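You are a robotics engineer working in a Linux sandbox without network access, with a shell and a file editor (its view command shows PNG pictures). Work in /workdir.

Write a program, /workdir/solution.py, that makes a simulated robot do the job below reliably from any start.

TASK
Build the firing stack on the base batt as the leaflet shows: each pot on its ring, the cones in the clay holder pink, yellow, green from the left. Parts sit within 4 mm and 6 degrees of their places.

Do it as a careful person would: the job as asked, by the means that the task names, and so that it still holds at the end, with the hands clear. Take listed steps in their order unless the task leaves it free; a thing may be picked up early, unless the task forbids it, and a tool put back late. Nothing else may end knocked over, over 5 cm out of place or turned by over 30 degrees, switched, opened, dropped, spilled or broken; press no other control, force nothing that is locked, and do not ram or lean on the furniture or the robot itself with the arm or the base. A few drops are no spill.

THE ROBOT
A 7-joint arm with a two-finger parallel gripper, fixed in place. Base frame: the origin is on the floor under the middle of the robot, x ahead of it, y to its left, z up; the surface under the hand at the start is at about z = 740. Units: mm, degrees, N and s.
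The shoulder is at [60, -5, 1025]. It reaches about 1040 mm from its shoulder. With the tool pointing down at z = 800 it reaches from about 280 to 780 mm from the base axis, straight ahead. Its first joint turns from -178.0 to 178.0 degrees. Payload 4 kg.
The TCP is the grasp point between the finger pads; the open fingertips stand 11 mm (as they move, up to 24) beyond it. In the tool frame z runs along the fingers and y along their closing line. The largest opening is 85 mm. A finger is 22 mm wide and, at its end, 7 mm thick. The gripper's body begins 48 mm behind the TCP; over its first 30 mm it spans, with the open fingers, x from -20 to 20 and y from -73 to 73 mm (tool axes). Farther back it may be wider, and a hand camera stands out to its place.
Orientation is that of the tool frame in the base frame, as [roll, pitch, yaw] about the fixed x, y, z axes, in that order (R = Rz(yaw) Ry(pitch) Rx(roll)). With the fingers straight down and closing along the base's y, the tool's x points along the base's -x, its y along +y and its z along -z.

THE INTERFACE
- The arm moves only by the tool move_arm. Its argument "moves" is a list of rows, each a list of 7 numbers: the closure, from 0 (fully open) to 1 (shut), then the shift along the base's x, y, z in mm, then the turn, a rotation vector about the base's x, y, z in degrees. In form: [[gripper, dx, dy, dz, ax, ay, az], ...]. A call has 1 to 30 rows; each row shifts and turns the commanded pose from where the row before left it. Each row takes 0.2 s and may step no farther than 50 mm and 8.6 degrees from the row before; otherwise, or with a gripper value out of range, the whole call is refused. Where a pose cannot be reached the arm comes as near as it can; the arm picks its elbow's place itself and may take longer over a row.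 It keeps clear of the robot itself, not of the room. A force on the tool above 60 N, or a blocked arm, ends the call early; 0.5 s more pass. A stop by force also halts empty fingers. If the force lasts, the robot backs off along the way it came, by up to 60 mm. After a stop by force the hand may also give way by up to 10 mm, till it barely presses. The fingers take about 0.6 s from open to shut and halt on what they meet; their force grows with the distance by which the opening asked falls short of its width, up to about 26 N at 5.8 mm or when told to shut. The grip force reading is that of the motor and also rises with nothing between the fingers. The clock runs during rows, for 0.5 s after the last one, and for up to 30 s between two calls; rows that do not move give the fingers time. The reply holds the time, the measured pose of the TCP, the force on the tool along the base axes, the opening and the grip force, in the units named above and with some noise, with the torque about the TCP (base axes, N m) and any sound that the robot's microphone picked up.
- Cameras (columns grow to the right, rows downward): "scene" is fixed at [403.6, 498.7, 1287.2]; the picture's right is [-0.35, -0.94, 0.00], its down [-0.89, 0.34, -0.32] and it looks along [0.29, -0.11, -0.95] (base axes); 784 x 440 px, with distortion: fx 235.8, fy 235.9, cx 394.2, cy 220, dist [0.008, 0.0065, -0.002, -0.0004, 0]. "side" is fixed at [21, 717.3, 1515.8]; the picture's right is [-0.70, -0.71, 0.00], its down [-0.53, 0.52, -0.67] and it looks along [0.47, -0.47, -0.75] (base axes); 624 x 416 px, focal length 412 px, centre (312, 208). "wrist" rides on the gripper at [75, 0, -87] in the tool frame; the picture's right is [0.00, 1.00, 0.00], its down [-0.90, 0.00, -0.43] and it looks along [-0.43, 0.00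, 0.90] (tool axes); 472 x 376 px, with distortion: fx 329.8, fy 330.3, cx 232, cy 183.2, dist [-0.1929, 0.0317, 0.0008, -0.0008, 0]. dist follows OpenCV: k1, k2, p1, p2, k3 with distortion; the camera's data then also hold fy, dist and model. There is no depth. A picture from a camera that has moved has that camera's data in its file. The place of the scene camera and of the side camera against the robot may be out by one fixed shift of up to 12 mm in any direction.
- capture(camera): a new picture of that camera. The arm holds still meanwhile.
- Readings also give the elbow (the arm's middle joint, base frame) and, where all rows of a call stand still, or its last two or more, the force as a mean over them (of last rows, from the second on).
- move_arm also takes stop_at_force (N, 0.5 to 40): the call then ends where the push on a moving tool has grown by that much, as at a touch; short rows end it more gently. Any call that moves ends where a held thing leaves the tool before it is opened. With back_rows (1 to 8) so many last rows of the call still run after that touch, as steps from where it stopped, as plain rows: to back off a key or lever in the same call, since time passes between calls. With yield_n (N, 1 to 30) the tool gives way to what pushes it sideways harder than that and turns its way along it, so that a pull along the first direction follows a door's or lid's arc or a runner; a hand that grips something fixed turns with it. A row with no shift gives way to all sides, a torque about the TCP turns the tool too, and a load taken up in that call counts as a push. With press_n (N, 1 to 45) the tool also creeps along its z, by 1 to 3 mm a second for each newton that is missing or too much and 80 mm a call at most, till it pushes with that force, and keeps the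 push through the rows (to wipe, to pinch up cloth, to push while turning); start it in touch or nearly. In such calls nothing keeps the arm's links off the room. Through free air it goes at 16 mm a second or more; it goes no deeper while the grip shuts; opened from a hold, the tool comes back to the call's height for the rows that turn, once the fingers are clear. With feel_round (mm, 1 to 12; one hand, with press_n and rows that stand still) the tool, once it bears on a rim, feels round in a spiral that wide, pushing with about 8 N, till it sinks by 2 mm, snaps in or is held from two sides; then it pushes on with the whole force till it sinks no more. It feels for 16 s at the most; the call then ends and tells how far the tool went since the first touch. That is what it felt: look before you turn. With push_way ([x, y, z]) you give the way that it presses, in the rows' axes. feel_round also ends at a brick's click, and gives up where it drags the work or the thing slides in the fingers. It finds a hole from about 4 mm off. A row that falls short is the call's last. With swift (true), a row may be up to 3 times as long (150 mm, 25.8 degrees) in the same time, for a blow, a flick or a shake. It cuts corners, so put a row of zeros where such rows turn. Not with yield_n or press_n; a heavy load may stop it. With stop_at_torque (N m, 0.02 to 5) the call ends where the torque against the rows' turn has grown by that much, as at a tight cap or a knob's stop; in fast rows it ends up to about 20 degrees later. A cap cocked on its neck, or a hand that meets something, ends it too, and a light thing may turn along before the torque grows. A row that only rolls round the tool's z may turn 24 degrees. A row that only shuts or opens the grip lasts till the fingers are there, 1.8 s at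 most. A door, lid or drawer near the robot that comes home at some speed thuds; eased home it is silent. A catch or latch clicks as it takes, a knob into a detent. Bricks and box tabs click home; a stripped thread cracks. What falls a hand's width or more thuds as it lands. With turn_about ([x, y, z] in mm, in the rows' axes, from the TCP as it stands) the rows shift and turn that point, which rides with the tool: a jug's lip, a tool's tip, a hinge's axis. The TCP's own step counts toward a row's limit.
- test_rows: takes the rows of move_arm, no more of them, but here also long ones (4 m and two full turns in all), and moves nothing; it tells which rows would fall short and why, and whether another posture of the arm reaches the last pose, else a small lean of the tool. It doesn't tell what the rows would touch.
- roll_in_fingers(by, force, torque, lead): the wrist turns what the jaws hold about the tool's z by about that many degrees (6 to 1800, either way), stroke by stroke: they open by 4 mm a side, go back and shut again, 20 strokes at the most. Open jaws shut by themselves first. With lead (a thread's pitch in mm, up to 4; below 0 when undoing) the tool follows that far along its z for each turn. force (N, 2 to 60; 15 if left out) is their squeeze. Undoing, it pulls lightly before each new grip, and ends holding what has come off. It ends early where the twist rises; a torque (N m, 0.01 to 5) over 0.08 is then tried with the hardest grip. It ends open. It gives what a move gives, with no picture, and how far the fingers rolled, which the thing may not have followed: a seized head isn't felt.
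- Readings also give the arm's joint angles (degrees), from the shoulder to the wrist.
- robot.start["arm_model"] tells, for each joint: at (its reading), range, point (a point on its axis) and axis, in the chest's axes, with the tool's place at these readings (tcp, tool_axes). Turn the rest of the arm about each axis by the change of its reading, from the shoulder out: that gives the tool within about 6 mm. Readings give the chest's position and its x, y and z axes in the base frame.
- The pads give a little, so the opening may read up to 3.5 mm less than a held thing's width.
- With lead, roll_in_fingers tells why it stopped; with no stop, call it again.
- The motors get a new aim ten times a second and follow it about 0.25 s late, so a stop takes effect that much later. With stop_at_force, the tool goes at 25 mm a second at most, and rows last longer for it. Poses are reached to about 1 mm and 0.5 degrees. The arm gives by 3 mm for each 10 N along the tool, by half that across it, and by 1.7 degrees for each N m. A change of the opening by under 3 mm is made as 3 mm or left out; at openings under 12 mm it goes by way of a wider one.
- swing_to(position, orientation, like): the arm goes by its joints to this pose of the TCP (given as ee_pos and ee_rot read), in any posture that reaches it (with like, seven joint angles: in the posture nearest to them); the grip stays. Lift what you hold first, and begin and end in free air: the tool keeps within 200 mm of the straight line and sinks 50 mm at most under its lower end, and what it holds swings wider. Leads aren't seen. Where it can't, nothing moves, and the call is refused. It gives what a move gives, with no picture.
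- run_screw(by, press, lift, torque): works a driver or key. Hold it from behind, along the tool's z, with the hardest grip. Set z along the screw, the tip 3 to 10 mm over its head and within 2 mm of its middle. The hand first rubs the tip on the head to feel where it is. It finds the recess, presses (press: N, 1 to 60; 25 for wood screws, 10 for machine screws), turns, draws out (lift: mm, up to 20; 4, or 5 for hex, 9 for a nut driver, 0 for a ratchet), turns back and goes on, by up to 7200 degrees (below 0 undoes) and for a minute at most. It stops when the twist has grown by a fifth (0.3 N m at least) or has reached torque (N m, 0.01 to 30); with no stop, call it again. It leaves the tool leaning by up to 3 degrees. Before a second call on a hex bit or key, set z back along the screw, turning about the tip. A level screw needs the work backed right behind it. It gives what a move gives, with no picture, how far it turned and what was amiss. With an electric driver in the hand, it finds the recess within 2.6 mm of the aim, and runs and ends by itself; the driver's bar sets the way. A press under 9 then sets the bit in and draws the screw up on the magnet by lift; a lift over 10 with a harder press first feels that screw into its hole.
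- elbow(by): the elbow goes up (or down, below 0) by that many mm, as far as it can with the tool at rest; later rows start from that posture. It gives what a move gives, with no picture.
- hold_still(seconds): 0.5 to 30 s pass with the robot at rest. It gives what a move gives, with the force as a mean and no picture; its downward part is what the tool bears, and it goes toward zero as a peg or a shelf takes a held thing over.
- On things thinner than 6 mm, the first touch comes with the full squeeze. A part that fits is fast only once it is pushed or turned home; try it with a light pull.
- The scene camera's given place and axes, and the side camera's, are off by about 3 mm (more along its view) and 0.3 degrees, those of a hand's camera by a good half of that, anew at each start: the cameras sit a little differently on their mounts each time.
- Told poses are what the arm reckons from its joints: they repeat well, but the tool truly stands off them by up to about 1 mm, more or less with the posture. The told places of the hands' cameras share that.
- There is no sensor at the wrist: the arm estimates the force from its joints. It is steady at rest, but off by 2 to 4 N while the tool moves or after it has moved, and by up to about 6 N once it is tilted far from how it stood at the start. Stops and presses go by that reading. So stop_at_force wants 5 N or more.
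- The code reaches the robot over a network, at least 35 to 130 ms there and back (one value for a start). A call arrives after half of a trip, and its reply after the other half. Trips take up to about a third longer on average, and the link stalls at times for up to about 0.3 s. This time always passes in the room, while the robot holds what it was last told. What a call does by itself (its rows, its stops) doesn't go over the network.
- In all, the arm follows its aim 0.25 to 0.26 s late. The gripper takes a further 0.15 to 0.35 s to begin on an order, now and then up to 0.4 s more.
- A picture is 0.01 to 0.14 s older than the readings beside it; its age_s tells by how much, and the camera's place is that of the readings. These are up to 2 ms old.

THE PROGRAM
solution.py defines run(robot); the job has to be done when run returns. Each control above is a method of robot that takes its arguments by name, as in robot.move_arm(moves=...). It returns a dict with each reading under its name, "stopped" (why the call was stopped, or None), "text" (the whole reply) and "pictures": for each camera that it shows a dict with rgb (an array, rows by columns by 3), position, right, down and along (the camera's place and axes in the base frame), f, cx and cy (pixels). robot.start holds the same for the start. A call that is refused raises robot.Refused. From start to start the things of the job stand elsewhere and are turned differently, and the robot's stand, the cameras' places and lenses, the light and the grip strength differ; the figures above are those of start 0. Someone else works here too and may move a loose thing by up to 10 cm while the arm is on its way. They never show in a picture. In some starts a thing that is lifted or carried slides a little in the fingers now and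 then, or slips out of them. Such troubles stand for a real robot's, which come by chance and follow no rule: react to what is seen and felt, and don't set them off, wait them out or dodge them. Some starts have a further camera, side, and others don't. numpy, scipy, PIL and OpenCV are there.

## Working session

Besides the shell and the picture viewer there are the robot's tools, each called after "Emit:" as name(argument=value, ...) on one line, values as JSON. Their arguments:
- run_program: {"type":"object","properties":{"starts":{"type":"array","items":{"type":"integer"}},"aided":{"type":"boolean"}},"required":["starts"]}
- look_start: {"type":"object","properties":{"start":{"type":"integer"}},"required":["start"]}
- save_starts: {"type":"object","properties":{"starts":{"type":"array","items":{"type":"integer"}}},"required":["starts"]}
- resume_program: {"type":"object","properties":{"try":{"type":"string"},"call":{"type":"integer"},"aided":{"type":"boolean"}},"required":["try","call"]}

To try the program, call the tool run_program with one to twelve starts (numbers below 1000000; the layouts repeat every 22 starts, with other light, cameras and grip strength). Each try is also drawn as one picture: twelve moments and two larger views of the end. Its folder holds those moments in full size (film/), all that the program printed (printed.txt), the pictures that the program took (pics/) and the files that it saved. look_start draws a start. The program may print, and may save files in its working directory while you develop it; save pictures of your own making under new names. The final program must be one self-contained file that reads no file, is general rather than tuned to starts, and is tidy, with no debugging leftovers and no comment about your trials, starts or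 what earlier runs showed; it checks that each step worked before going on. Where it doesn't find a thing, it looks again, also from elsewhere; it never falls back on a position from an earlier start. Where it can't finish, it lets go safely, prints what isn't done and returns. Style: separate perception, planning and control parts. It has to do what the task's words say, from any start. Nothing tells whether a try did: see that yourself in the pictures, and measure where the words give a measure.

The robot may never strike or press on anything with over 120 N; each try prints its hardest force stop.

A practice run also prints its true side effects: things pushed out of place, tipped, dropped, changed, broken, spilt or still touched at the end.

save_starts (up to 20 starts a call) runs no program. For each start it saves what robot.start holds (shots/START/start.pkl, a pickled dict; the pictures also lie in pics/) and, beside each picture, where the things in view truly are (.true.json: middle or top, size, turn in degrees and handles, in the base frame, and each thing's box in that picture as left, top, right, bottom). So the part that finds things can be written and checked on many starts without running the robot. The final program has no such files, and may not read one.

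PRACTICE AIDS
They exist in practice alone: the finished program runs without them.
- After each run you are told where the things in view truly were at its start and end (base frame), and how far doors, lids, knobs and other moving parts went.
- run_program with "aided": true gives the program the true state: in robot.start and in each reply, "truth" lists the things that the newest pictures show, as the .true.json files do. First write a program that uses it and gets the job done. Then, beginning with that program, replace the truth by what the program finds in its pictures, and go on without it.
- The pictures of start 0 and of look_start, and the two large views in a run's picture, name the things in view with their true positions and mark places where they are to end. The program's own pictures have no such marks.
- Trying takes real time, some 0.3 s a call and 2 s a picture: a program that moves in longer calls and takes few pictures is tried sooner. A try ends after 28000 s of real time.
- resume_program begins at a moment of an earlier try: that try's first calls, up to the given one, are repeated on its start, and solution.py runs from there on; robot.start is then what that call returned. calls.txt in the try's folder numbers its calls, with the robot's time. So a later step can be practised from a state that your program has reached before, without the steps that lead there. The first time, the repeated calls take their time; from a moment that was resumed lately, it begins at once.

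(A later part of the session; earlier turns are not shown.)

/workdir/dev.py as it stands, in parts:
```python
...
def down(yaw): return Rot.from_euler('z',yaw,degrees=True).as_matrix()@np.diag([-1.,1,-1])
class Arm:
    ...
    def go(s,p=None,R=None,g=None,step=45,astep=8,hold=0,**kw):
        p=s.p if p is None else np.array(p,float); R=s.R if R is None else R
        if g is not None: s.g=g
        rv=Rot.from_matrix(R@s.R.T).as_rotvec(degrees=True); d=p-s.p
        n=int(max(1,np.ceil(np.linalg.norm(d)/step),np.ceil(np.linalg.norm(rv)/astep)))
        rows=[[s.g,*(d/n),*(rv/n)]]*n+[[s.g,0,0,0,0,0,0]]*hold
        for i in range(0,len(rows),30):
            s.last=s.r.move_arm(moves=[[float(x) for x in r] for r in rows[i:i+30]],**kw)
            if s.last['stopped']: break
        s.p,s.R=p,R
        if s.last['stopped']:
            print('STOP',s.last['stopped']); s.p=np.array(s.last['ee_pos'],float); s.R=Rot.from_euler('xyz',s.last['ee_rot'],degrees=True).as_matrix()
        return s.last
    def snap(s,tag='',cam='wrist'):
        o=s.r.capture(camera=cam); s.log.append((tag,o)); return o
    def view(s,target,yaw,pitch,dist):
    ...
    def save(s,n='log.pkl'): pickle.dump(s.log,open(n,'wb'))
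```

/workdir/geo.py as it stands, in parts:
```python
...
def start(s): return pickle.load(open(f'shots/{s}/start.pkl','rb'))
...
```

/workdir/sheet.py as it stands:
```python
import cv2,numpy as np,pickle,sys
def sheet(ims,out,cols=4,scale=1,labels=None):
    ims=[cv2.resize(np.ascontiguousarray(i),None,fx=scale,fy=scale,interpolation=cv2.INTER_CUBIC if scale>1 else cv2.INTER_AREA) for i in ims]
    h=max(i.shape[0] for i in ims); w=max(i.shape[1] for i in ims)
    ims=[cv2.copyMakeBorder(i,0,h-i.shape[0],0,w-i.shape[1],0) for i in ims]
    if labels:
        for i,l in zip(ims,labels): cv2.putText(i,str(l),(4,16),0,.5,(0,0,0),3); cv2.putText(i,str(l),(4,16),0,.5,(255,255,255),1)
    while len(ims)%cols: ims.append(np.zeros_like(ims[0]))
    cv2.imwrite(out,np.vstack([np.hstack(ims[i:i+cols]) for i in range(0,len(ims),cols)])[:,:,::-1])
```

View /workdir/v/a.png

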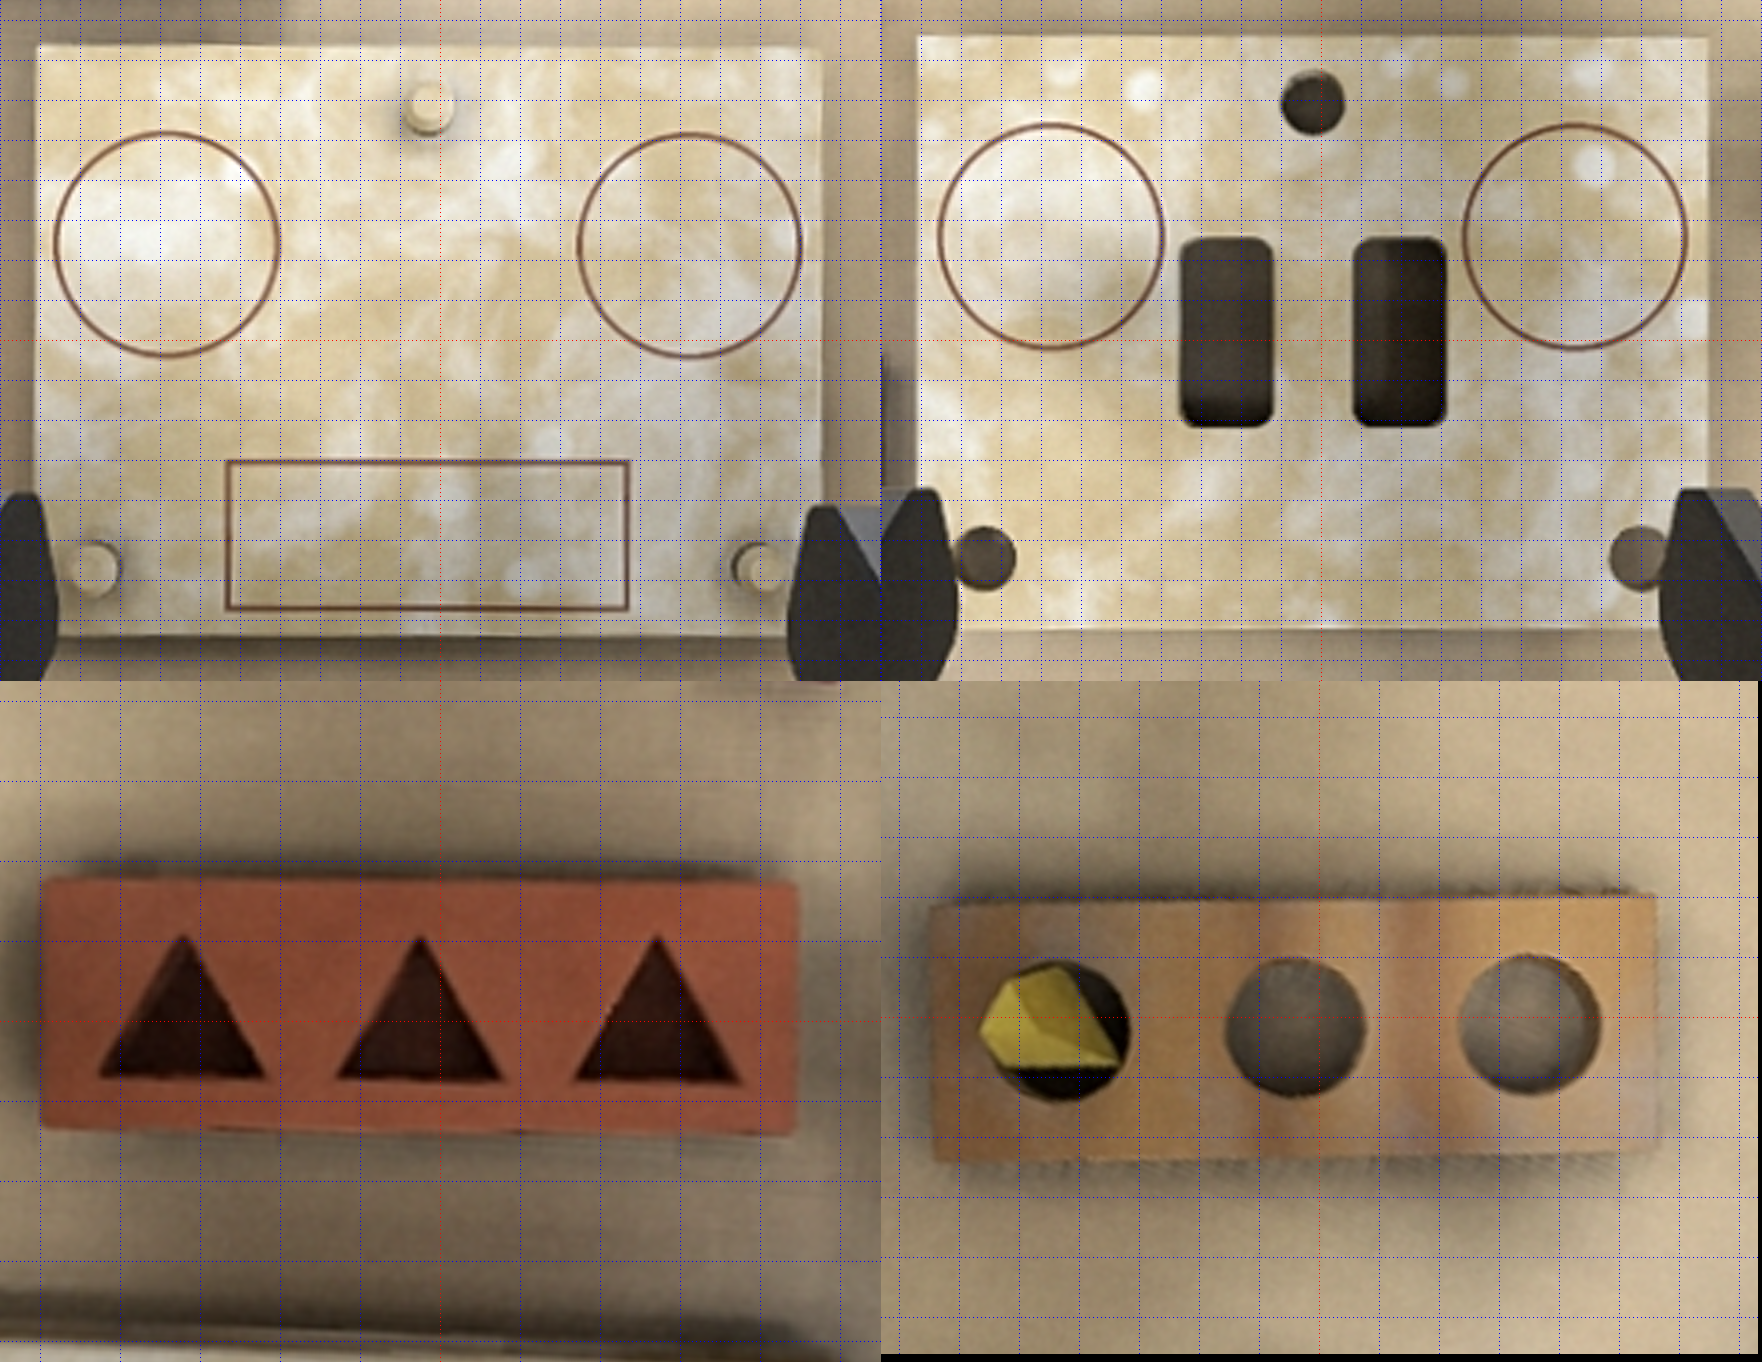

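```bash
cd /workdir; python3 -c "
from sheet import *; from geo import *
from scipy.spatial.transform import Rotation as Rot
np.set_printoptions(suppress=True,precision=2)
cr=[]
for s in range(20):
    d=start(s); w=d['pictures']['wrist']; R=np.array(d['arm_model']['tool_axes']).T; R2=Rot.from_euler('xyz',d['ee_rot'],degrees=True).as_matrix()
    M=R2.T@Rc(w).T
    N=np.array([[0,1,0],[-.9026,0,-.4305],[-.4305,0,.9026]]).T
    print(s,R2.T@(w['position']-d['ee_pos']),Rot.from_matrix(N.T@M).as_rotvec(degrees=True),d['width'])
    cr.append(np.hstack([w['rgb'][222:262,85:128],w['rgb'][222:262,332:375]]))
sheet(cr,'v/a.png',cols=4,scale=5)
c=[start(5)['pictures']['scene']['rgb'][220:420,0:220],start(7)['pictures']['scene']['rgb'][0:200,360:580],start(13)['pictures']['scene']['rgb'][0:200,240:460],start(18)['pictures']['scene']['rgb'][40:240,564:784],start(19)['pictures']['scene']['rgb'][20:220,320:540],start(1)['pictures']['side']['rgb'][0:200,350:570],start(12)['pictures']['scene']['rgb'][40:240,500:720],start(17)['pictures']['scene']['rgb'][60:260,60:280]]
sheet(c,'v/b.png',cols=4,scale=2)
"
```

```text
0 [ 74.35  -0.27 -86.83] [ 0.01  0.04 -0.03] 85.1
1 [ 74.8   0.6 -87. ] [-0.14  0.06 -0.08] 85.1
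2 [ 74.9   -0.57 -86.8 ] [ 0.06 -0.08  0.06] 85.2
3 [ 75.1  -1.  -86.8] [ 0.03 -0.08  0.01] 85.2
4 [ 74.6   0.8 -86.7] [ 0.06  0.   -0.03] 85.1
5 [ 74.4  -0.5 -86.8] [ 0.09 -0.11 -0.07] 85.2
6 [ 75.7   -0.57 -86.9 ] [0.05 0.05 0.07] 85.1
7 [ 75.7    1.13 -86.6 ] [ 0.06 -0.03 -0.03] 85.1
8 [ 74.4    0.13 -86.8 ] [-0.09 -0.04  0.06] 85.2
9 [ 75.95  -0.5  -87.07] [ 0.04 -0.02  0.02] 85.1
10 [ 74.5  -0.6 -86.7] [ 0.08 -0.03  0.14] 85.2
11 [ 74.9   0.7 -87. ] [-0.04  0.06 -0.  ] 85.1
12 [ 74.2    0.22 -86.7 ] [-0.1  -0.01  0.02] 85.2
13 [ 75.3    0.93 -86.9 ] [ 0.06 -0.04 -0.04] 85.2
14 [ 75.45   0.58 -87.03] [ 0.03  0.05 -0.06] 85.1
15 [ 74.1   -0.45 -86.6 ] [0.1  0.   0.03] 85.1
16 [ 75.1    0.63 -87.  ] [-0.03 -0.01 -0.01] 85.1
17 [ 75.6   -0.15 -86.8 ] [-0.06 -0.09  0.  ] 85.3
18 [ 75.6   0.6 -86.8] [-0.07  0.04 -0.02] 85.1
19 [ 75.05  -0.55 -87.37] [ 0.02 -0.02  0.02] 85.1
```

View /workdir/v/a.png

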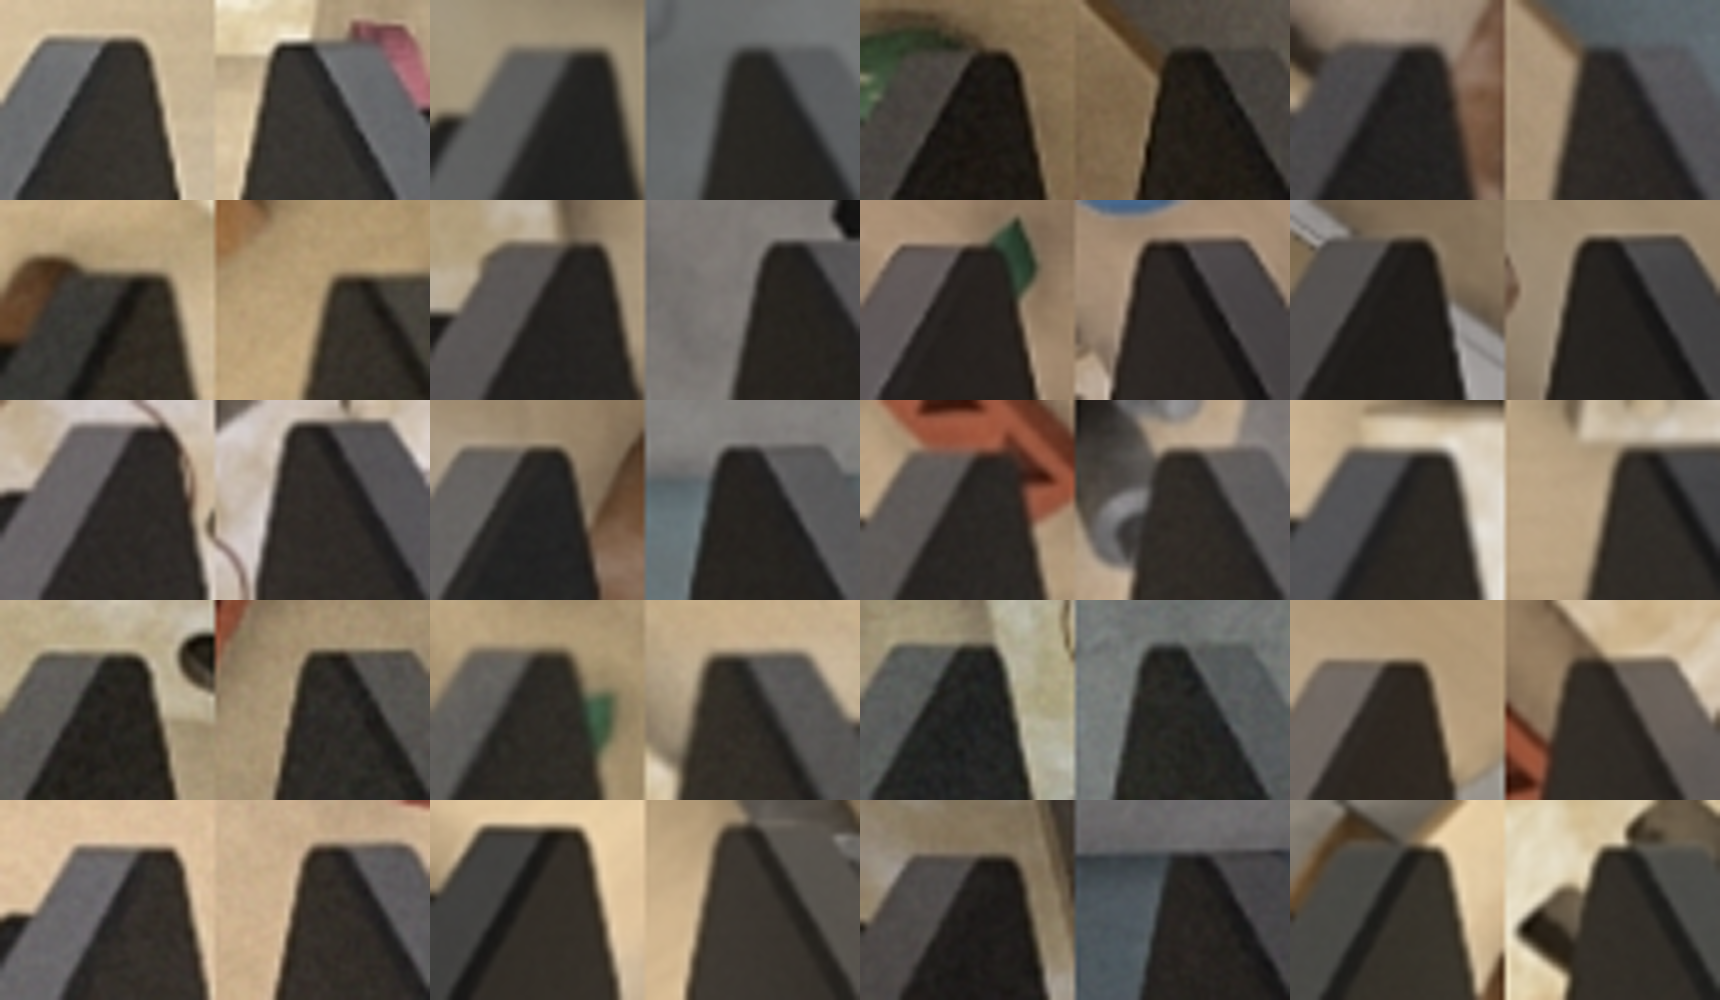

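View /workdir/v/b.png

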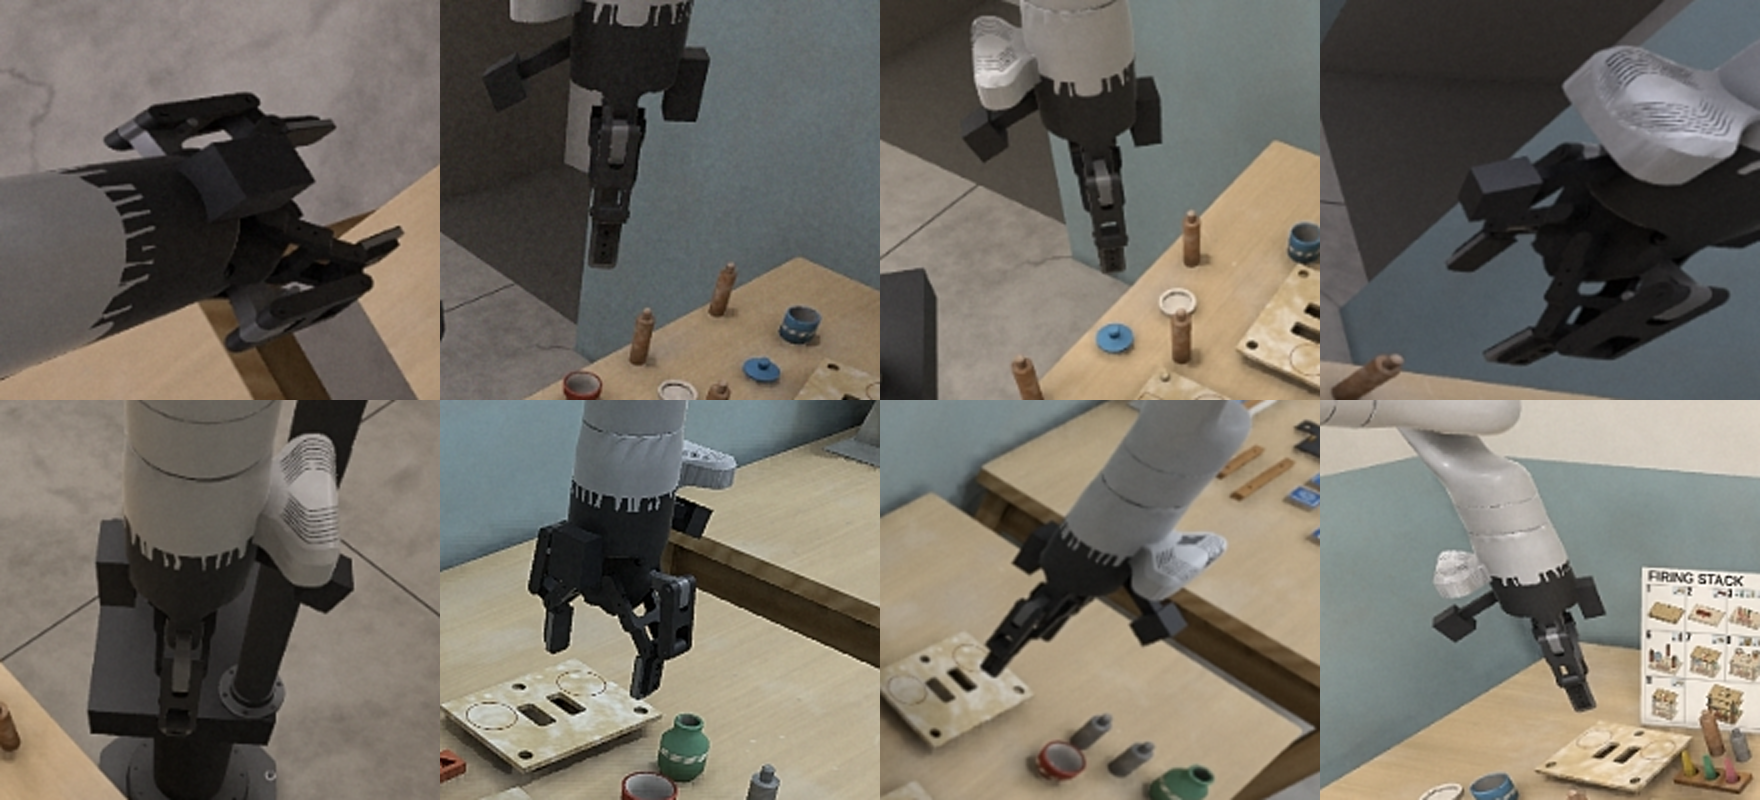

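```bash
cd /workdir; python3 - <<'EOF'
import re
s=open('dev.py').read()
s=s.replace("""        p=s.p if p is None else np.array(p,float); R=s.R if R is None else R
""","""        p=s.p if p is None else np.array(p,float); R=s.R if R is None else R
        s.p=np.array(s.last['ee_pos'],float); s.R=Rot.from_euler('xyz',s.last['ee_rot'],degrees=True).as_matrix()
""").replace("s.log.append((tag,o))","o['last']={k:v for k,v in s.last.items() if k!='pictures'}; s.log.append((tag,o))")
s+='''    def swing(s,p,R,like=None):
        kw={} if like is None else dict(like=like)
        s.last=s.r.swing_to(position=[float(x) for x in p],orientation=[float(x) for x in Rot.from_matrix(R).as_euler('xyz',degrees=True)],**kw); s.p=np.array(p,float); s.R=R
    def pr(s,tag=''):
        o=s.last; print(tag,o['t'],o['ee_pos'],o['ee_rot'],o['ft_force'],o['width'],o['gripper_force'],o['stopped'],[l for l in o['text'].split('\\n') if l.split(':')[0] not in('t','ee_pos','ee_rot','ft_force','torque','width','gripper_force','joint angles','elbow','chest position','chest axes') and not l.startswith('joints allow')])
'''
open('dev.py','w').write(s)
EOF
cat > main_explore.py <<'EOF'
def run(robot):
    a=Arm(robot)
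    a.go([480,-250,950],down(90)); a.go([480,-300,800],down(150)); a.pr()
    for g in (0,.1,.2,.35,.5,.65,.8,.9,1):
        a.go([480,-300,775],g=g,hold=4); a.pr(f'g={g}'); a.snap(f'g{g}')
        a.go([480,-300,745],step=2,stop_at_force=5); a.pr('   touch')
    a.go([480,-300,900],g=0)
    sc=robot.start['pictures']['scene']
    def show(tag,xy,z,yaw,pre,off):
        a.go([*xy,930],down(yaw),g=1-pre/85); a.go([*xy,z+50]); a.snap(tag+'_pre'); a.go([*xy,z],step=15); a.pr(tag); a.go(g=1); a.pr('  closed'); a.snap(tag+'_closed')
        a.go([*xy,930]); a.pr('  up'); a.snap(tag+'_held'); q=a.last['joint angles']
        a.go([380,300,1000],down(200)); q2=a.last['joint angles']
        c=sc['position']+sc['along']*135
        for el in (17,65):
            az=np.radians(40); e=np.radians(el); zz=np.array([np.cos(az)*np.cos(e),np.sin(az)*np.cos(e),np.sin(e)]); y=np.array([np.sin(az),-np.cos(az),0])*-1; R=np.c_[np.cross(y,zz),y,zz]
            try:
                a.swing(c-zz*off,R); a.pr('  show'); a.snap(tag+f'_{el}','scene')
            except robot.Refused as e: print(e)
        a.swing([380,300,1000],down(200),q2)
        a.go([*xy,930],down(yaw)); a.go([*xy,z+10]); a.go([*xy,z-2],step=2,stop_at_force=5); a.pr('  down'); a.go(g=1-pre/85); a.go([*xy,930]); a.save()
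    show('bowl',[409,-193],772,180,75,15)
    show('cup',[599,-206],775,180,65,15)
    show('tall',[399,419],812,200,50,30)
    show('lid',[326,456],776,230,40,25)
    show('dish',[315,582],762,240,75,15)
    show('cone',[706,244],785,117+90,40,20)
    show('jar',[451,286],778,200,75,15)
    show('holder',[598,121],764,183+90,50,15)
EOF
cat dev.py main_explore.py > solution.py
```

```text
(no output)
```

Emit:
run_program(starts=[0], aided=true)

```text
start 0: the program ran to its end; ended at 215 s after 166 calls; force stops 0; side effects: none; picture: runs/005_start0/film.png
truly, at the start (base frame, mm): base batt middle [454.0, 137.0, 752.0], turned -179.0 degrees; tall kiln prop middle [385.0, 250.0, 787.0], turned 96.0 degrees; tall kiln prop middle [399.0, 419.0, 787.0], turned 133.0 degrees; tall kiln prop middle [331.0, 327.0, 787.0], turned 175.0 degrees; short kiln prop middle [683.0, 128.0, 773.0], turned -43.0 degrees; short kiln prop middle [369.0, -25.0, 773.0], turned -177.0 degrees; short kiln prop middle [297.0, -84.0, 773.0], turned -41.0 degrees; slotted shelf middle [534.0, 516.0, 762.0], turned -86.0 degrees; slotted shelf middle [565.0, -55.0, 762.0], turned -90.0 degrees; cone holder middle [598.0, 121.0, 747.0], turned -87.0 degrees; firing cone middle [654.0, 77.0, 769.0], turned -97.0 degrees; firing cone middle [565.0, 361.0, 769.0], turned -67.0 degrees; firing cone middle [706.0, 244.0, 769.0], turned 117.0 degrees; salt jar middle [451.0, 286.0, 761.0], turned -160.0 degrees; salt jar lid middle [326.0, 456.0, 753.0], turned -148.0 degrees; bud vase middle [406.0, -101.0, 773.0], turned 12.0 degrees
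truly, at the end (base frame, mm): base batt middle [454.0, 137.0, 752.0], turned -179.0 degrees; tall kiln prop middle [385.0, 250.0, 787.0], turned 96.0 degrees; tall kiln prop middle [399.0, 418.0, 787.0], turned 132.0 degrees; tall kiln prop middle [331.0, 327.0, 787.0], turned 175.0 degrees; short kiln prop middle [683.0, 128.0, 773.0], turned -43.0 degrees; short kiln prop middle [369.0, -25.0, 773.0], turned -177.0 degrees; short kiln prop middle [297.0, -84.0, 773.0], turned -41.0 degrees; slotted shelf middle [534.0, 516.0, 762.0], turned -86.0 degrees; slotted shelf middle [565.0, -55.0, 762.0], turned -90.0 degrees; cone holder middle [597.0, 121.0, 747.0], turned -87.0 degrees; firing cone middle [654.0, 77.0, 769.0], turned -97.0 degrees; firing cone middle [565.0, 361.0, 769.0], turned -67.0 degrees; firing cone middle [704.0, 244.0, 769.0], turned 117.0 degrees; salt jar middle [452.0, 285.0, 761.0], turned -161.0 degrees; salt jar lid middle [327.0, 455.0, 753.0], turned -148.0 degrees; bud vase middle [406.0, -101.0, 773.0], turned 12.0 degrees
8] [1.0, 1.1, -1.9] 16.0 26.0 None []
  up 163.6 [706.0, 244.4, 930.7] [-179.9, -0.1, 26.8] [-0.3, 0.7, -0.9] 16.0 26.2 None []
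it found no way there; nothing moved
it found no way there; nothing moved
STOP stopped in row 8: the force on the tool changed by as much as was asked; the commanded pose now lies on the row's line, as far along as the tool got
  down 173.0 [704.9, 244.2, 785.8] [-179.9, 0.1, 27.2] [0.4, -0.1, 0.8] 16.0 26.2 stopped in row 8: the force on the tool changed by as much as was asked; the commanded pose now lies on the row's line, as far along as the tool got ["stopped in row 8: the force on the tool changed by as much as was asked; the commanded pose now lies on the row's line, as far along as the tool got"]
jar 180.6 [450.8, 286.0, 777.2] [-179.7, 0.2, 19.9] [-1.1, 0.7, -1.7] 74.9 0.0 None []
  closed 181.9 [451.1, 286.0, 778.6] [179.9, -0.2, 19.9] [-1.8, 1.0, -0.3] 52.1 25.6 None []
  up 183.4 [450.8, 285.6, 929.7] [179.9, 0.3, 20.4] [-0.9, 0.2, -2.2] 52.1 25.9 None []
it found no way there; nothing moved
it found no way there; nothing moved
STOP stopped in row 7: the force on the tool changed by as much as was asked; the commanded pose now lies on the row's line, as far along as the tool got
  down 190.5 [451.1, 285.8, 778.9] [179.7, 0.3, 19.5] [1.0, -0.3, 0.0] 52.1 25.8 stopped in row 7: the force on the tool changed by as much as was asked; the commanded pose now lies on the row's line, as far along as the tool got ["stopped in row 7: the force on the tool changed by as much as was asked; the commanded pose now lies on the row's line, as far along as the tool got"]
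holder 198.6 [597.5, 120.1, 763.8] [180.0, -0.1, 92.8] [0.3, 0.2, -1.2] 50.5 0.1 None []
  closed 200.3 [598.1, 120.7, 764.2] [-179.8, 0.2, 93.2] [-0.4, 0.6, -1.7] 31.9 25.5 None []
  up 201.8 [598.2, 120.8, 929.1] [179.8, -0.2, 92.7] [0.1, 0.8, -1.2] 31.9 25.8 None []
it found no way there; nothing moved
it found no way there; nothing moved
STOP stopped in row 7: the force on the tool changed by as much as was asked; the commanded pose now lies on the row's line, as far along as the tool got
  down 211.6 [598.0, 121.1, 764.1] [-179.9, 0.1, 93.2] [0.1, 0.8, 0.7] 31.9 26.0 stopped in row 7: the force on the tool changed by as much as was asked; the commanded pose now lies on the row's line, as far along as the tool got ["stopped in row 7: the force on the tool changed by as much as was asked; the commanded pose now lies on the row's line, as far along as the tool got"]
```

```bash
cd /workdir; head -c 7000 runs/005_start0/printed.txt
```

```text
 5.2 [480.3, -298.7, 800.8] [-179.9, -0.2, -29.7] [0.5, 0.4, 0.4] 85.1 0.0 None []
g=0 6.8 [480.2, -300.9, 775.1] [-180.0, 0.1, -30.4] [-1.1, -0.1, -0.1] 85.1 0.1 None ['mean force: [-1.09, -0.05, -0.34]']
STOP stopped in row 15: the force on the tool changed by as much as was asked; the commanded pose now lies on the row's line, as far along as the tool got
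   touch 10.5 [480.0, -299.7, 751.0] [-179.9, 0.1, -29.9] [-0.9, 1.2, 0.1] 85.1 0.3 stopped in row 15: the force on the tool changed by as much as was asked; the commanded pose now lies on the row's line, as far along as the tool got ["stopped in row 15: the force on the tool changed by as much as was asked; the commanded pose now lies on the row's line, as far along as the tool got"]
g=0.1 12.1 [480.0, -299.7, 774.7] [-179.9, 0.1, -29.8] [1.2, -0.5, -1.4] 76.4 0.1 None ['mean force: [0.99, -0.3, -1.02]']
STOP stopped in row 13: the force on the tool changed by as much as was asked; the commanded pose now lies on the row's line, as far along as the tool got
   touch 15.3 [479.8, -299.7, 754.5] [-179.9, 0.1, -29.8] [-0.1, 0.5, 0.7] 76.4 0.2 stopped in row 13: the force on the tool changed by as much as was asked; the commanded pose now lies on the row's line, as far along as the tool got ["stopped in row 13: the force on the tool changed by as much as was asked; the commanded pose now lies on the row's line, as far along as the tool got"]
g=0.2 16.9 [480.4, -299.6, 774.8] [-179.9, 0.2, -30.3] [0.4, -0.1, -0.1] 68.4 0.1 None ['mean force: [0.39, 0.07, 0.15]']
STOP stopped in row 12: the force on the tool changed by as much as was asked; the commanded pose now lies on the row's line, as far along as the tool got
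   touch 20.1 [480.1, -300.1, 756.8] [-179.9, 0.2, -29.8] [-0.1, 0.3, 0.2] 68.4 0.7 stopped in row 12: the force on the tool changed by as much as was asked; the commanded pose now lies on the row's line, as far along as the tool got ["stopped in row 12: the force on the tool changed by as much as was asked; the commanded pose now lies on the row's line, as far along as the tool got"]
g=0.35 21.6 [480.2, -300.1, 775.0] [-179.9, -0.1, -29.8] [-0.4, 0.0, -1.4] 55.1 0.0 None ['mean force: [-0.37, 0.07, -1.16]']
STOP stopped in row 10: the force on the tool changed by as much as was asked; the commanded pose now lies on the row's line, as far along as the tool got
   touch 24.4 [479.8, -300.0, 759.9] [-179.9, 0.0, -29.8] [0.1, 1.5, -0.6] 55.1 0.4 stopped in row 10: the force on the tool changed by as much as was asked; the commanded pose now lies on the row's line, as far along as the tool got ["stopped in row 10: the force on the tool changed by as much as was asked; the commanded pose now lies on the row's line, as far along as the tool got"]
g=0.5 26.0 [480.4, -300.2, 774.6] [-179.9, -0.1, -29.8] [-0.7, 0.1, -1.0] 42.6 0.1 None ['mean force: [-0.81, 0.02, -0.81]']
STOP stopped in row 9: the force on the tool changed by as much as was asked; the commanded pose now lies on the row's line, as far along as the tool got
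   touch 28.5 [480.3, -300.4, 762.1] [-179.9, -0.1, -29.8] [0.8, 0.3, -0.2] 42.6 0.1 stopped in row 9: the force on the tool changed by as much as was asked; the commanded pose now lies on the row's line, as far along as the tool got ["stopped in row 9: the force on the tool changed by as much as was asked; the commanded pose now lies on the row's line, as far along as the tool got"]
g=0.65 30.1 [480.2, -299.6, 775.4] [-180.0, 0.2, -29.8] [0.9, 0.7, -0.5] 30.0 0.1 None ['mean force: [0.75, 0.94, -0.38]']
STOP stopped in row 9: the force on the tool changed by as much as was asked; the commanded pose now lies on the row's line, as far along as the tool got
   touch 32.5 [480.1, -299.6, 763.7] [-180.0, 0.3, -29.8] [0.7, 0.2, 0.1] 30.0 0.6 stopped in row 9: the force on the tool changed by as much as was asked; the commanded pose now lies on the row's line, as far along as the tool got ["stopped in row 9: the force on the tool changed by as much as was asked; the commanded pose now lies on the row's line, as far along as the tool got"]
g=0.8 34.0 [480.1, -299.6, 775.2] [-180.0, 0.3, -29.8] [1.1, -0.2, -1.3] 16.7 0.1 None ['mean force: [0.96, -0.29, -1.15]']
STOP stopped in row 8: the force on the tool changed by as much as was asked; the commanded pose now lies on the row's line, as far along as the tool got
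   touch 36.3 [479.9, -299.9, 764.3] [-180.0, 0.3, -29.8] [-0.6, 0.7, 0.4] 16.7 0.0 stopped in row 8: the force on the tool changed by as much as was asked; the commanded pose now lies on the row's line, as far along as the tool got ["stopped in row 8: the force on the tool changed by as much as was asked; the commanded pose now lies on the row's line, as far along as the tool got"]
g=0.9 37.9 [480.3, -299.9, 775.4] [-180.0, 0.3, -29.8] [0.6, -0.4, -1.2] 8.0 0.1 None ['mean force: [0.56, -0.28, -1.07]']
STOP stopped in row 8: the force on the tool changed by as much as was asked; the commanded pose now lies on the row's line, as far along as the tool got
   touch 40.2 [479.9, -299.8, 764.5] [-180.0, 0.3, -29.8] [-1.5, 1.2, -0.5] 8.0 0.1 stopped in row 8: the force on the tool changed by as much as was asked; the commanded pose now lies on the row's line, as far along as the tool got ["stopped in row 8: the force on the tool changed by as much as was asked; the commanded pose now lies on the row's line, as far along as the tool got"]
g=1 41.8 [480.2, -300.1, 774.9] [-180.0, 0.3, -29.8] [-1.0, 2.3, -1.6] 0.0 20.5 None ['mean force: [-1.14, 2.24, -1.32]']
STOP stopped in row 8: the force on the tool changed by as much as was asked; the commanded pose now lies on the row's line, as far along as the tool got
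   touch 44.1 [480.2, -300.2, 763.9] [-180.0, 0.3, -29.8] [0.8, 1.5, 0.3] 0.0 20.7 stopped in row 8: the force on the tool changed by as much as was asked; the commanded pose now lies on the row's line, as far along as the tool got ["stopped in row 8: the force on the tool changed by as much as was asked; the commanded pose now lies on the row's line, as far along as the tool got"]
bowl 49.8 [408.9, -192.5, 771.4] [-180.0, 0.0, -0.2] [0.6, -0.3, 0.3] 75.2 0.1 None []
  closed 51.1 [408.7, -192.8, 772.3] [179.7, 0.1, 0.2] [0.3, -0.3, -0.3] 54.7 25.2 None []
  up 52.6 [409.5, -193.5, 930.2] [-179.9, 0.0, 0.1] [0.4, 0.2, -2.0] 54.7 25.9 None []
it found no way there; nothing moved
it found no way there; nothing moved
STOP stopped in row 6: the force on the tool changed by as much as was asked; the commanded pose now lies on the row's line, as far along as the tool got
  down 65.9 [408.7, -192.9, 772.6] [-179.8, -0.1, 0.2] [-0.4, -0.1, 1.0] 54.7 26.0 stopped in row 6: the force on the tool changed by as much as was asked; the commanded pose now lies on the row's line, as far along as the tool got ["stopped in row 6: the force on the tool changed by as much as was asked; the commanded pose now lies on the row's line, as far along as the tool got"]
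cup 73.6 [598.4, -206.5, 774.4] [-179.9, -0.2, 0.1] [0.2,
```

```bash
cd /workdir; grep -E "^  closed" runs/005_start0/printed.txt | cut -c1-120; python3 -c "
from sheet import *; from geo import *
from scipy.spatial.transform import Rotation as Rot
np.set_printoptions(suppress=True,precision=2)
L=pickle.load(open('runs/005_start0/log.pkl','rb'))
for t,d in L[::2]:
    w=d['pictures']['wrist']; d=d['last']; R2=Rot.from_euler('xyz',d['ee_rot'],degrees=True).as_matrix()
    M=R2.T@Rc(w).T
    N=np.array([[0,1,0],[-.9026,0,-.4305],[-.4305,0,.9026]]).T
    print(t,R2.T@(w['position']-d['ee_pos']),Rot.from_matrix(N.T@M).as_rotvec(degrees=True),d['width'])
S=[(t,o['pictures']['wrist']['rgb']) for t,o in L if t.endswith('held') or t in('g0.2','g0.5','g0.8','cone_pre')]
sheet([s[1] for s in S],'v/a.png',labels=[s[0] for s in S])
print([t for t in L[-1][1]['truth'] if 'holder' in t['name']], len(L[-1][1]['truth']))
"
```

```text
  closed 51.1 [408.7, -192.8, 772.3] [179.7, 0.1, 0.2] [0.3, -0.3, -0.3] 54.7 25.2 None []
  closed 74.9 [598.5, -205.6, 775.6] [179.8, -0.1, 0.1] [0.5, 0.0, -0.3] 44.1 25.3 None []
  closed 100.4 [399.2, 419.2, 812.0] [-179.9, -0.4, 20.0] [1.3, 0.1, -0.1] 27.0 25.6 None []
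  closed 119.1 [326.9, 456.7, 777.6] [-180.0, 0.0, 50.0] [0.6, 1.3, 2.1] 17.5 26.2 None []
  closed 139.2 [314.5, 582.2, 763.2] [-179.5, 0.0, 60.1] [0.4, 0.2, 1.6] 55.5 25.6 None []
  closed 162.0 [706.2, 244.0, 786.8] [-179.9, 0.1, 26.8] [1.0, 1.1, -1.9] 16.0 26.0 None []
  closed 181.9 [451.1, 286.0, 778.6] [179.9, -0.2, 19.9] [-1.8, 1.0, -0.3] 52.1 25.6 None []
  closed 200.3 [598.1, 120.7, 764.2] [-179.8, 0.2, 93.2] [-0.4, 0.6, -1.7] 31.9 25.5 None []
g0 [ 75.64  -0.06 -86.93] [ 0.04 -0.04 -0.12] 85.1
g0.2 [ 75.69   0.27 -86.97] [ 0.06 -0.05 -0.05] 68.4
g0.5 [ 75.69   0.15 -86.87] [-0.04 -0.03 -0.08] 42.6
g0.8 [ 75.75   0.26 -87.  ] [ 0.05 -0.04 -0.08] 16.7
g1 [ 75.74   0.04 -86.7 ] [ 0.04 -0.05 -0.11] 0.0
bowl_closed [ 75.75   0.22 -87.03] [ 0.08 -0.02 -0.05] 54.7
cup_pre [ 75.2    0.23 -86.23] [ 0.04 -0.01 -0.09] 65.7
cup_held [ 75.75   0.48 -87.34] [ 0.13  0.01 -0.  ] 44.1
tall_closed [ 75.59   0.54 -86.78] [ 0.09 -0.04 -0.12] 27.0
lid_pre [ 75.1    0.71 -87.  ] [ 0.1   0.02 -0.04] 39.9
lid_held [ 75.48   0.26 -86.76] [ 0.09  0.06 -0.12] 17.5
dish_closed [ 75.13   0.91 -86.81] [ 0.03  0.02 -0.1 ] 55.5
cone_pre [ 75.31   1.07 -86.5 ] [ 0.02 -0.05 -0.03] 40.3
cone_held [ 74.92   0.65 -86.97] [ 0.1   0.05 -0.03] 16.0
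jar_closed [ 75.29   0.71 -87.04] [ 0.05  0.   -0.03] 52.1
holder_pre [ 73.85   0.11 -86.47] [ 0.07 -0.05  0.09] 50.5
holder_held [ 74.87   0.72 -87.44] [ 0.02  0.07 -0.02] 31.9
[{'name': 'cone holder', 'centre': [598.0, 121.0, 912.0], 'size': [96.0, 32.0, 14.0], 'yaw': -87.0, 'tilt': 0, 'foot_top_z': [905.0, 920.0]}] 16
```

View /workdir/v/a.png

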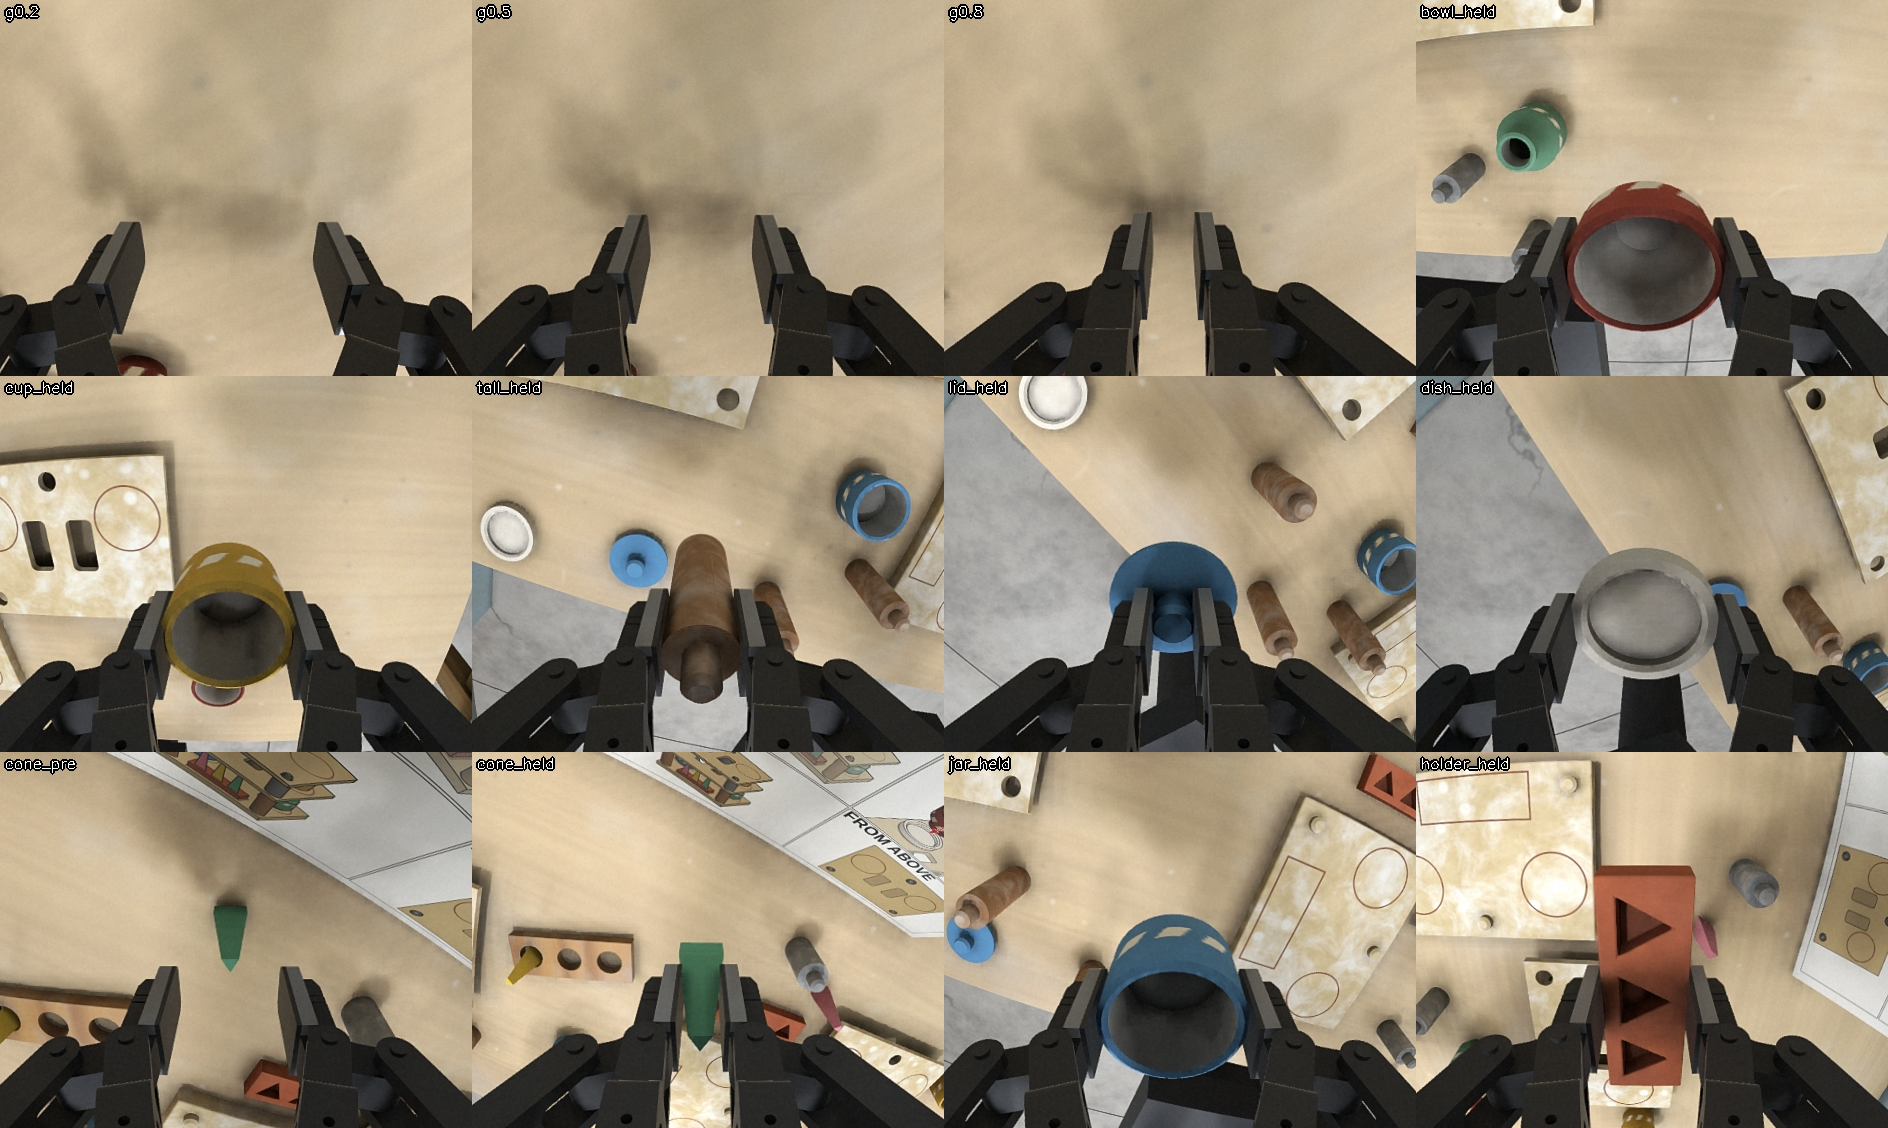

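```bash
cd /workdir; sed -i "s/,o\['stopped'\],\[l for l in .*$/,bool(o['stopped']))/; s/print('STOP',s.last\['stopped'\]); //" dev.py; cat > main_explore.py <<'EOF'
def run(robot):
    a=Arm(robot)
    def raw(rows,tag,**kw):
        a.last=robot.move_arm(moves=rows,**kw); a.pr(tag)
    a.go([480,-250,950],down(90)); a.go([500,-200,860],down(150)); a.pr()
    Z=[0,0,0,0,0,0,0]
    for i in range(3): raw([Z],'zero')
    a.last=robot.hold_still(seconds=1); a.pr('hold')
    for i in range(6): raw([[0,.3,0,0,0,0,0]],'x+.3')
    for i in range(3): raw([[0,0,-.6,0,0,0,0]],'y-.6')
    for i in range(3): raw([[0,0,0,0,.3,0,0]],'rx+.3')
    for i in range(3):
        raw([[0,0,0,40,0,0,0]],'z+40'); raw([[0,0,0,-40,0,0,0]],'z-40')
    for i in range(3):
        raw([[0,40,0,0,0,0,0]],'x+40'); raw([[0,-40,0,0,0,0,0]],'x-40')
    for i in range(3): raw([Z],'zero')
    for i in range(8): raw([[0,0,0,-3,0,0,0]],'z-3')
    for i in range(3): raw([[0,0,0,-2,0,0,0]]*4,'z-8 guarded',stop_at_force=6)
    a.go([480,-200,930],g=0)
    sc=robot.start['pictures']['scene']
    def show(tag,xy,z,yaw,pre,off):
        a.go([*xy,930],down(yaw),g=1-pre/85); a.go([*xy,z],step=30); a.go(g=1)
        a.go([*xy,930]);
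        a.go([380,380,1000],down(220))
        c=sc['position']+sc['along']*125
        for el in (-30,17,55):
            az=np.radians(40); e=np.radians(el); zz=np.array([np.cos(az)*np.cos(e),np.sin(az)*np.cos(e),np.sin(e)]); y=np.array([np.sin(az),-np.cos(az),0]); R=np.c_[np.cross(y,zz),y,zz]
            a.go(c-zz*off,R); a.pr('  show')
            if el>0: a.snap(tag+f'_{el}','scene')
        a.go([430,430,1050],down(220)@Rot.from_euler('y',70,degrees=True).as_matrix()); a.pr('back')
        a.go([380,380,1000],down(220))
        a.go([*xy,930],down(yaw)); a.go([*xy,z+1]); a.go(g=1-pre/85); a.go([*xy,930]); a.save()
    show('bowl',[409,-193],772,180,75,15)
    show('tall',[399,419],812,200,50,40)
    show('lid',[326,456],776,230,40,25)
    show('dish',[315,582],762,240,75,15)
    show('cone',[705,244],800,117+90,40,30)
    show('vase',[406,-101],790,180,75,25)
    show('cup',[599,-206],785,180,65,25)
EOF
cat dev.py main_explore.py > solution.py
```

```text
(no output)
```

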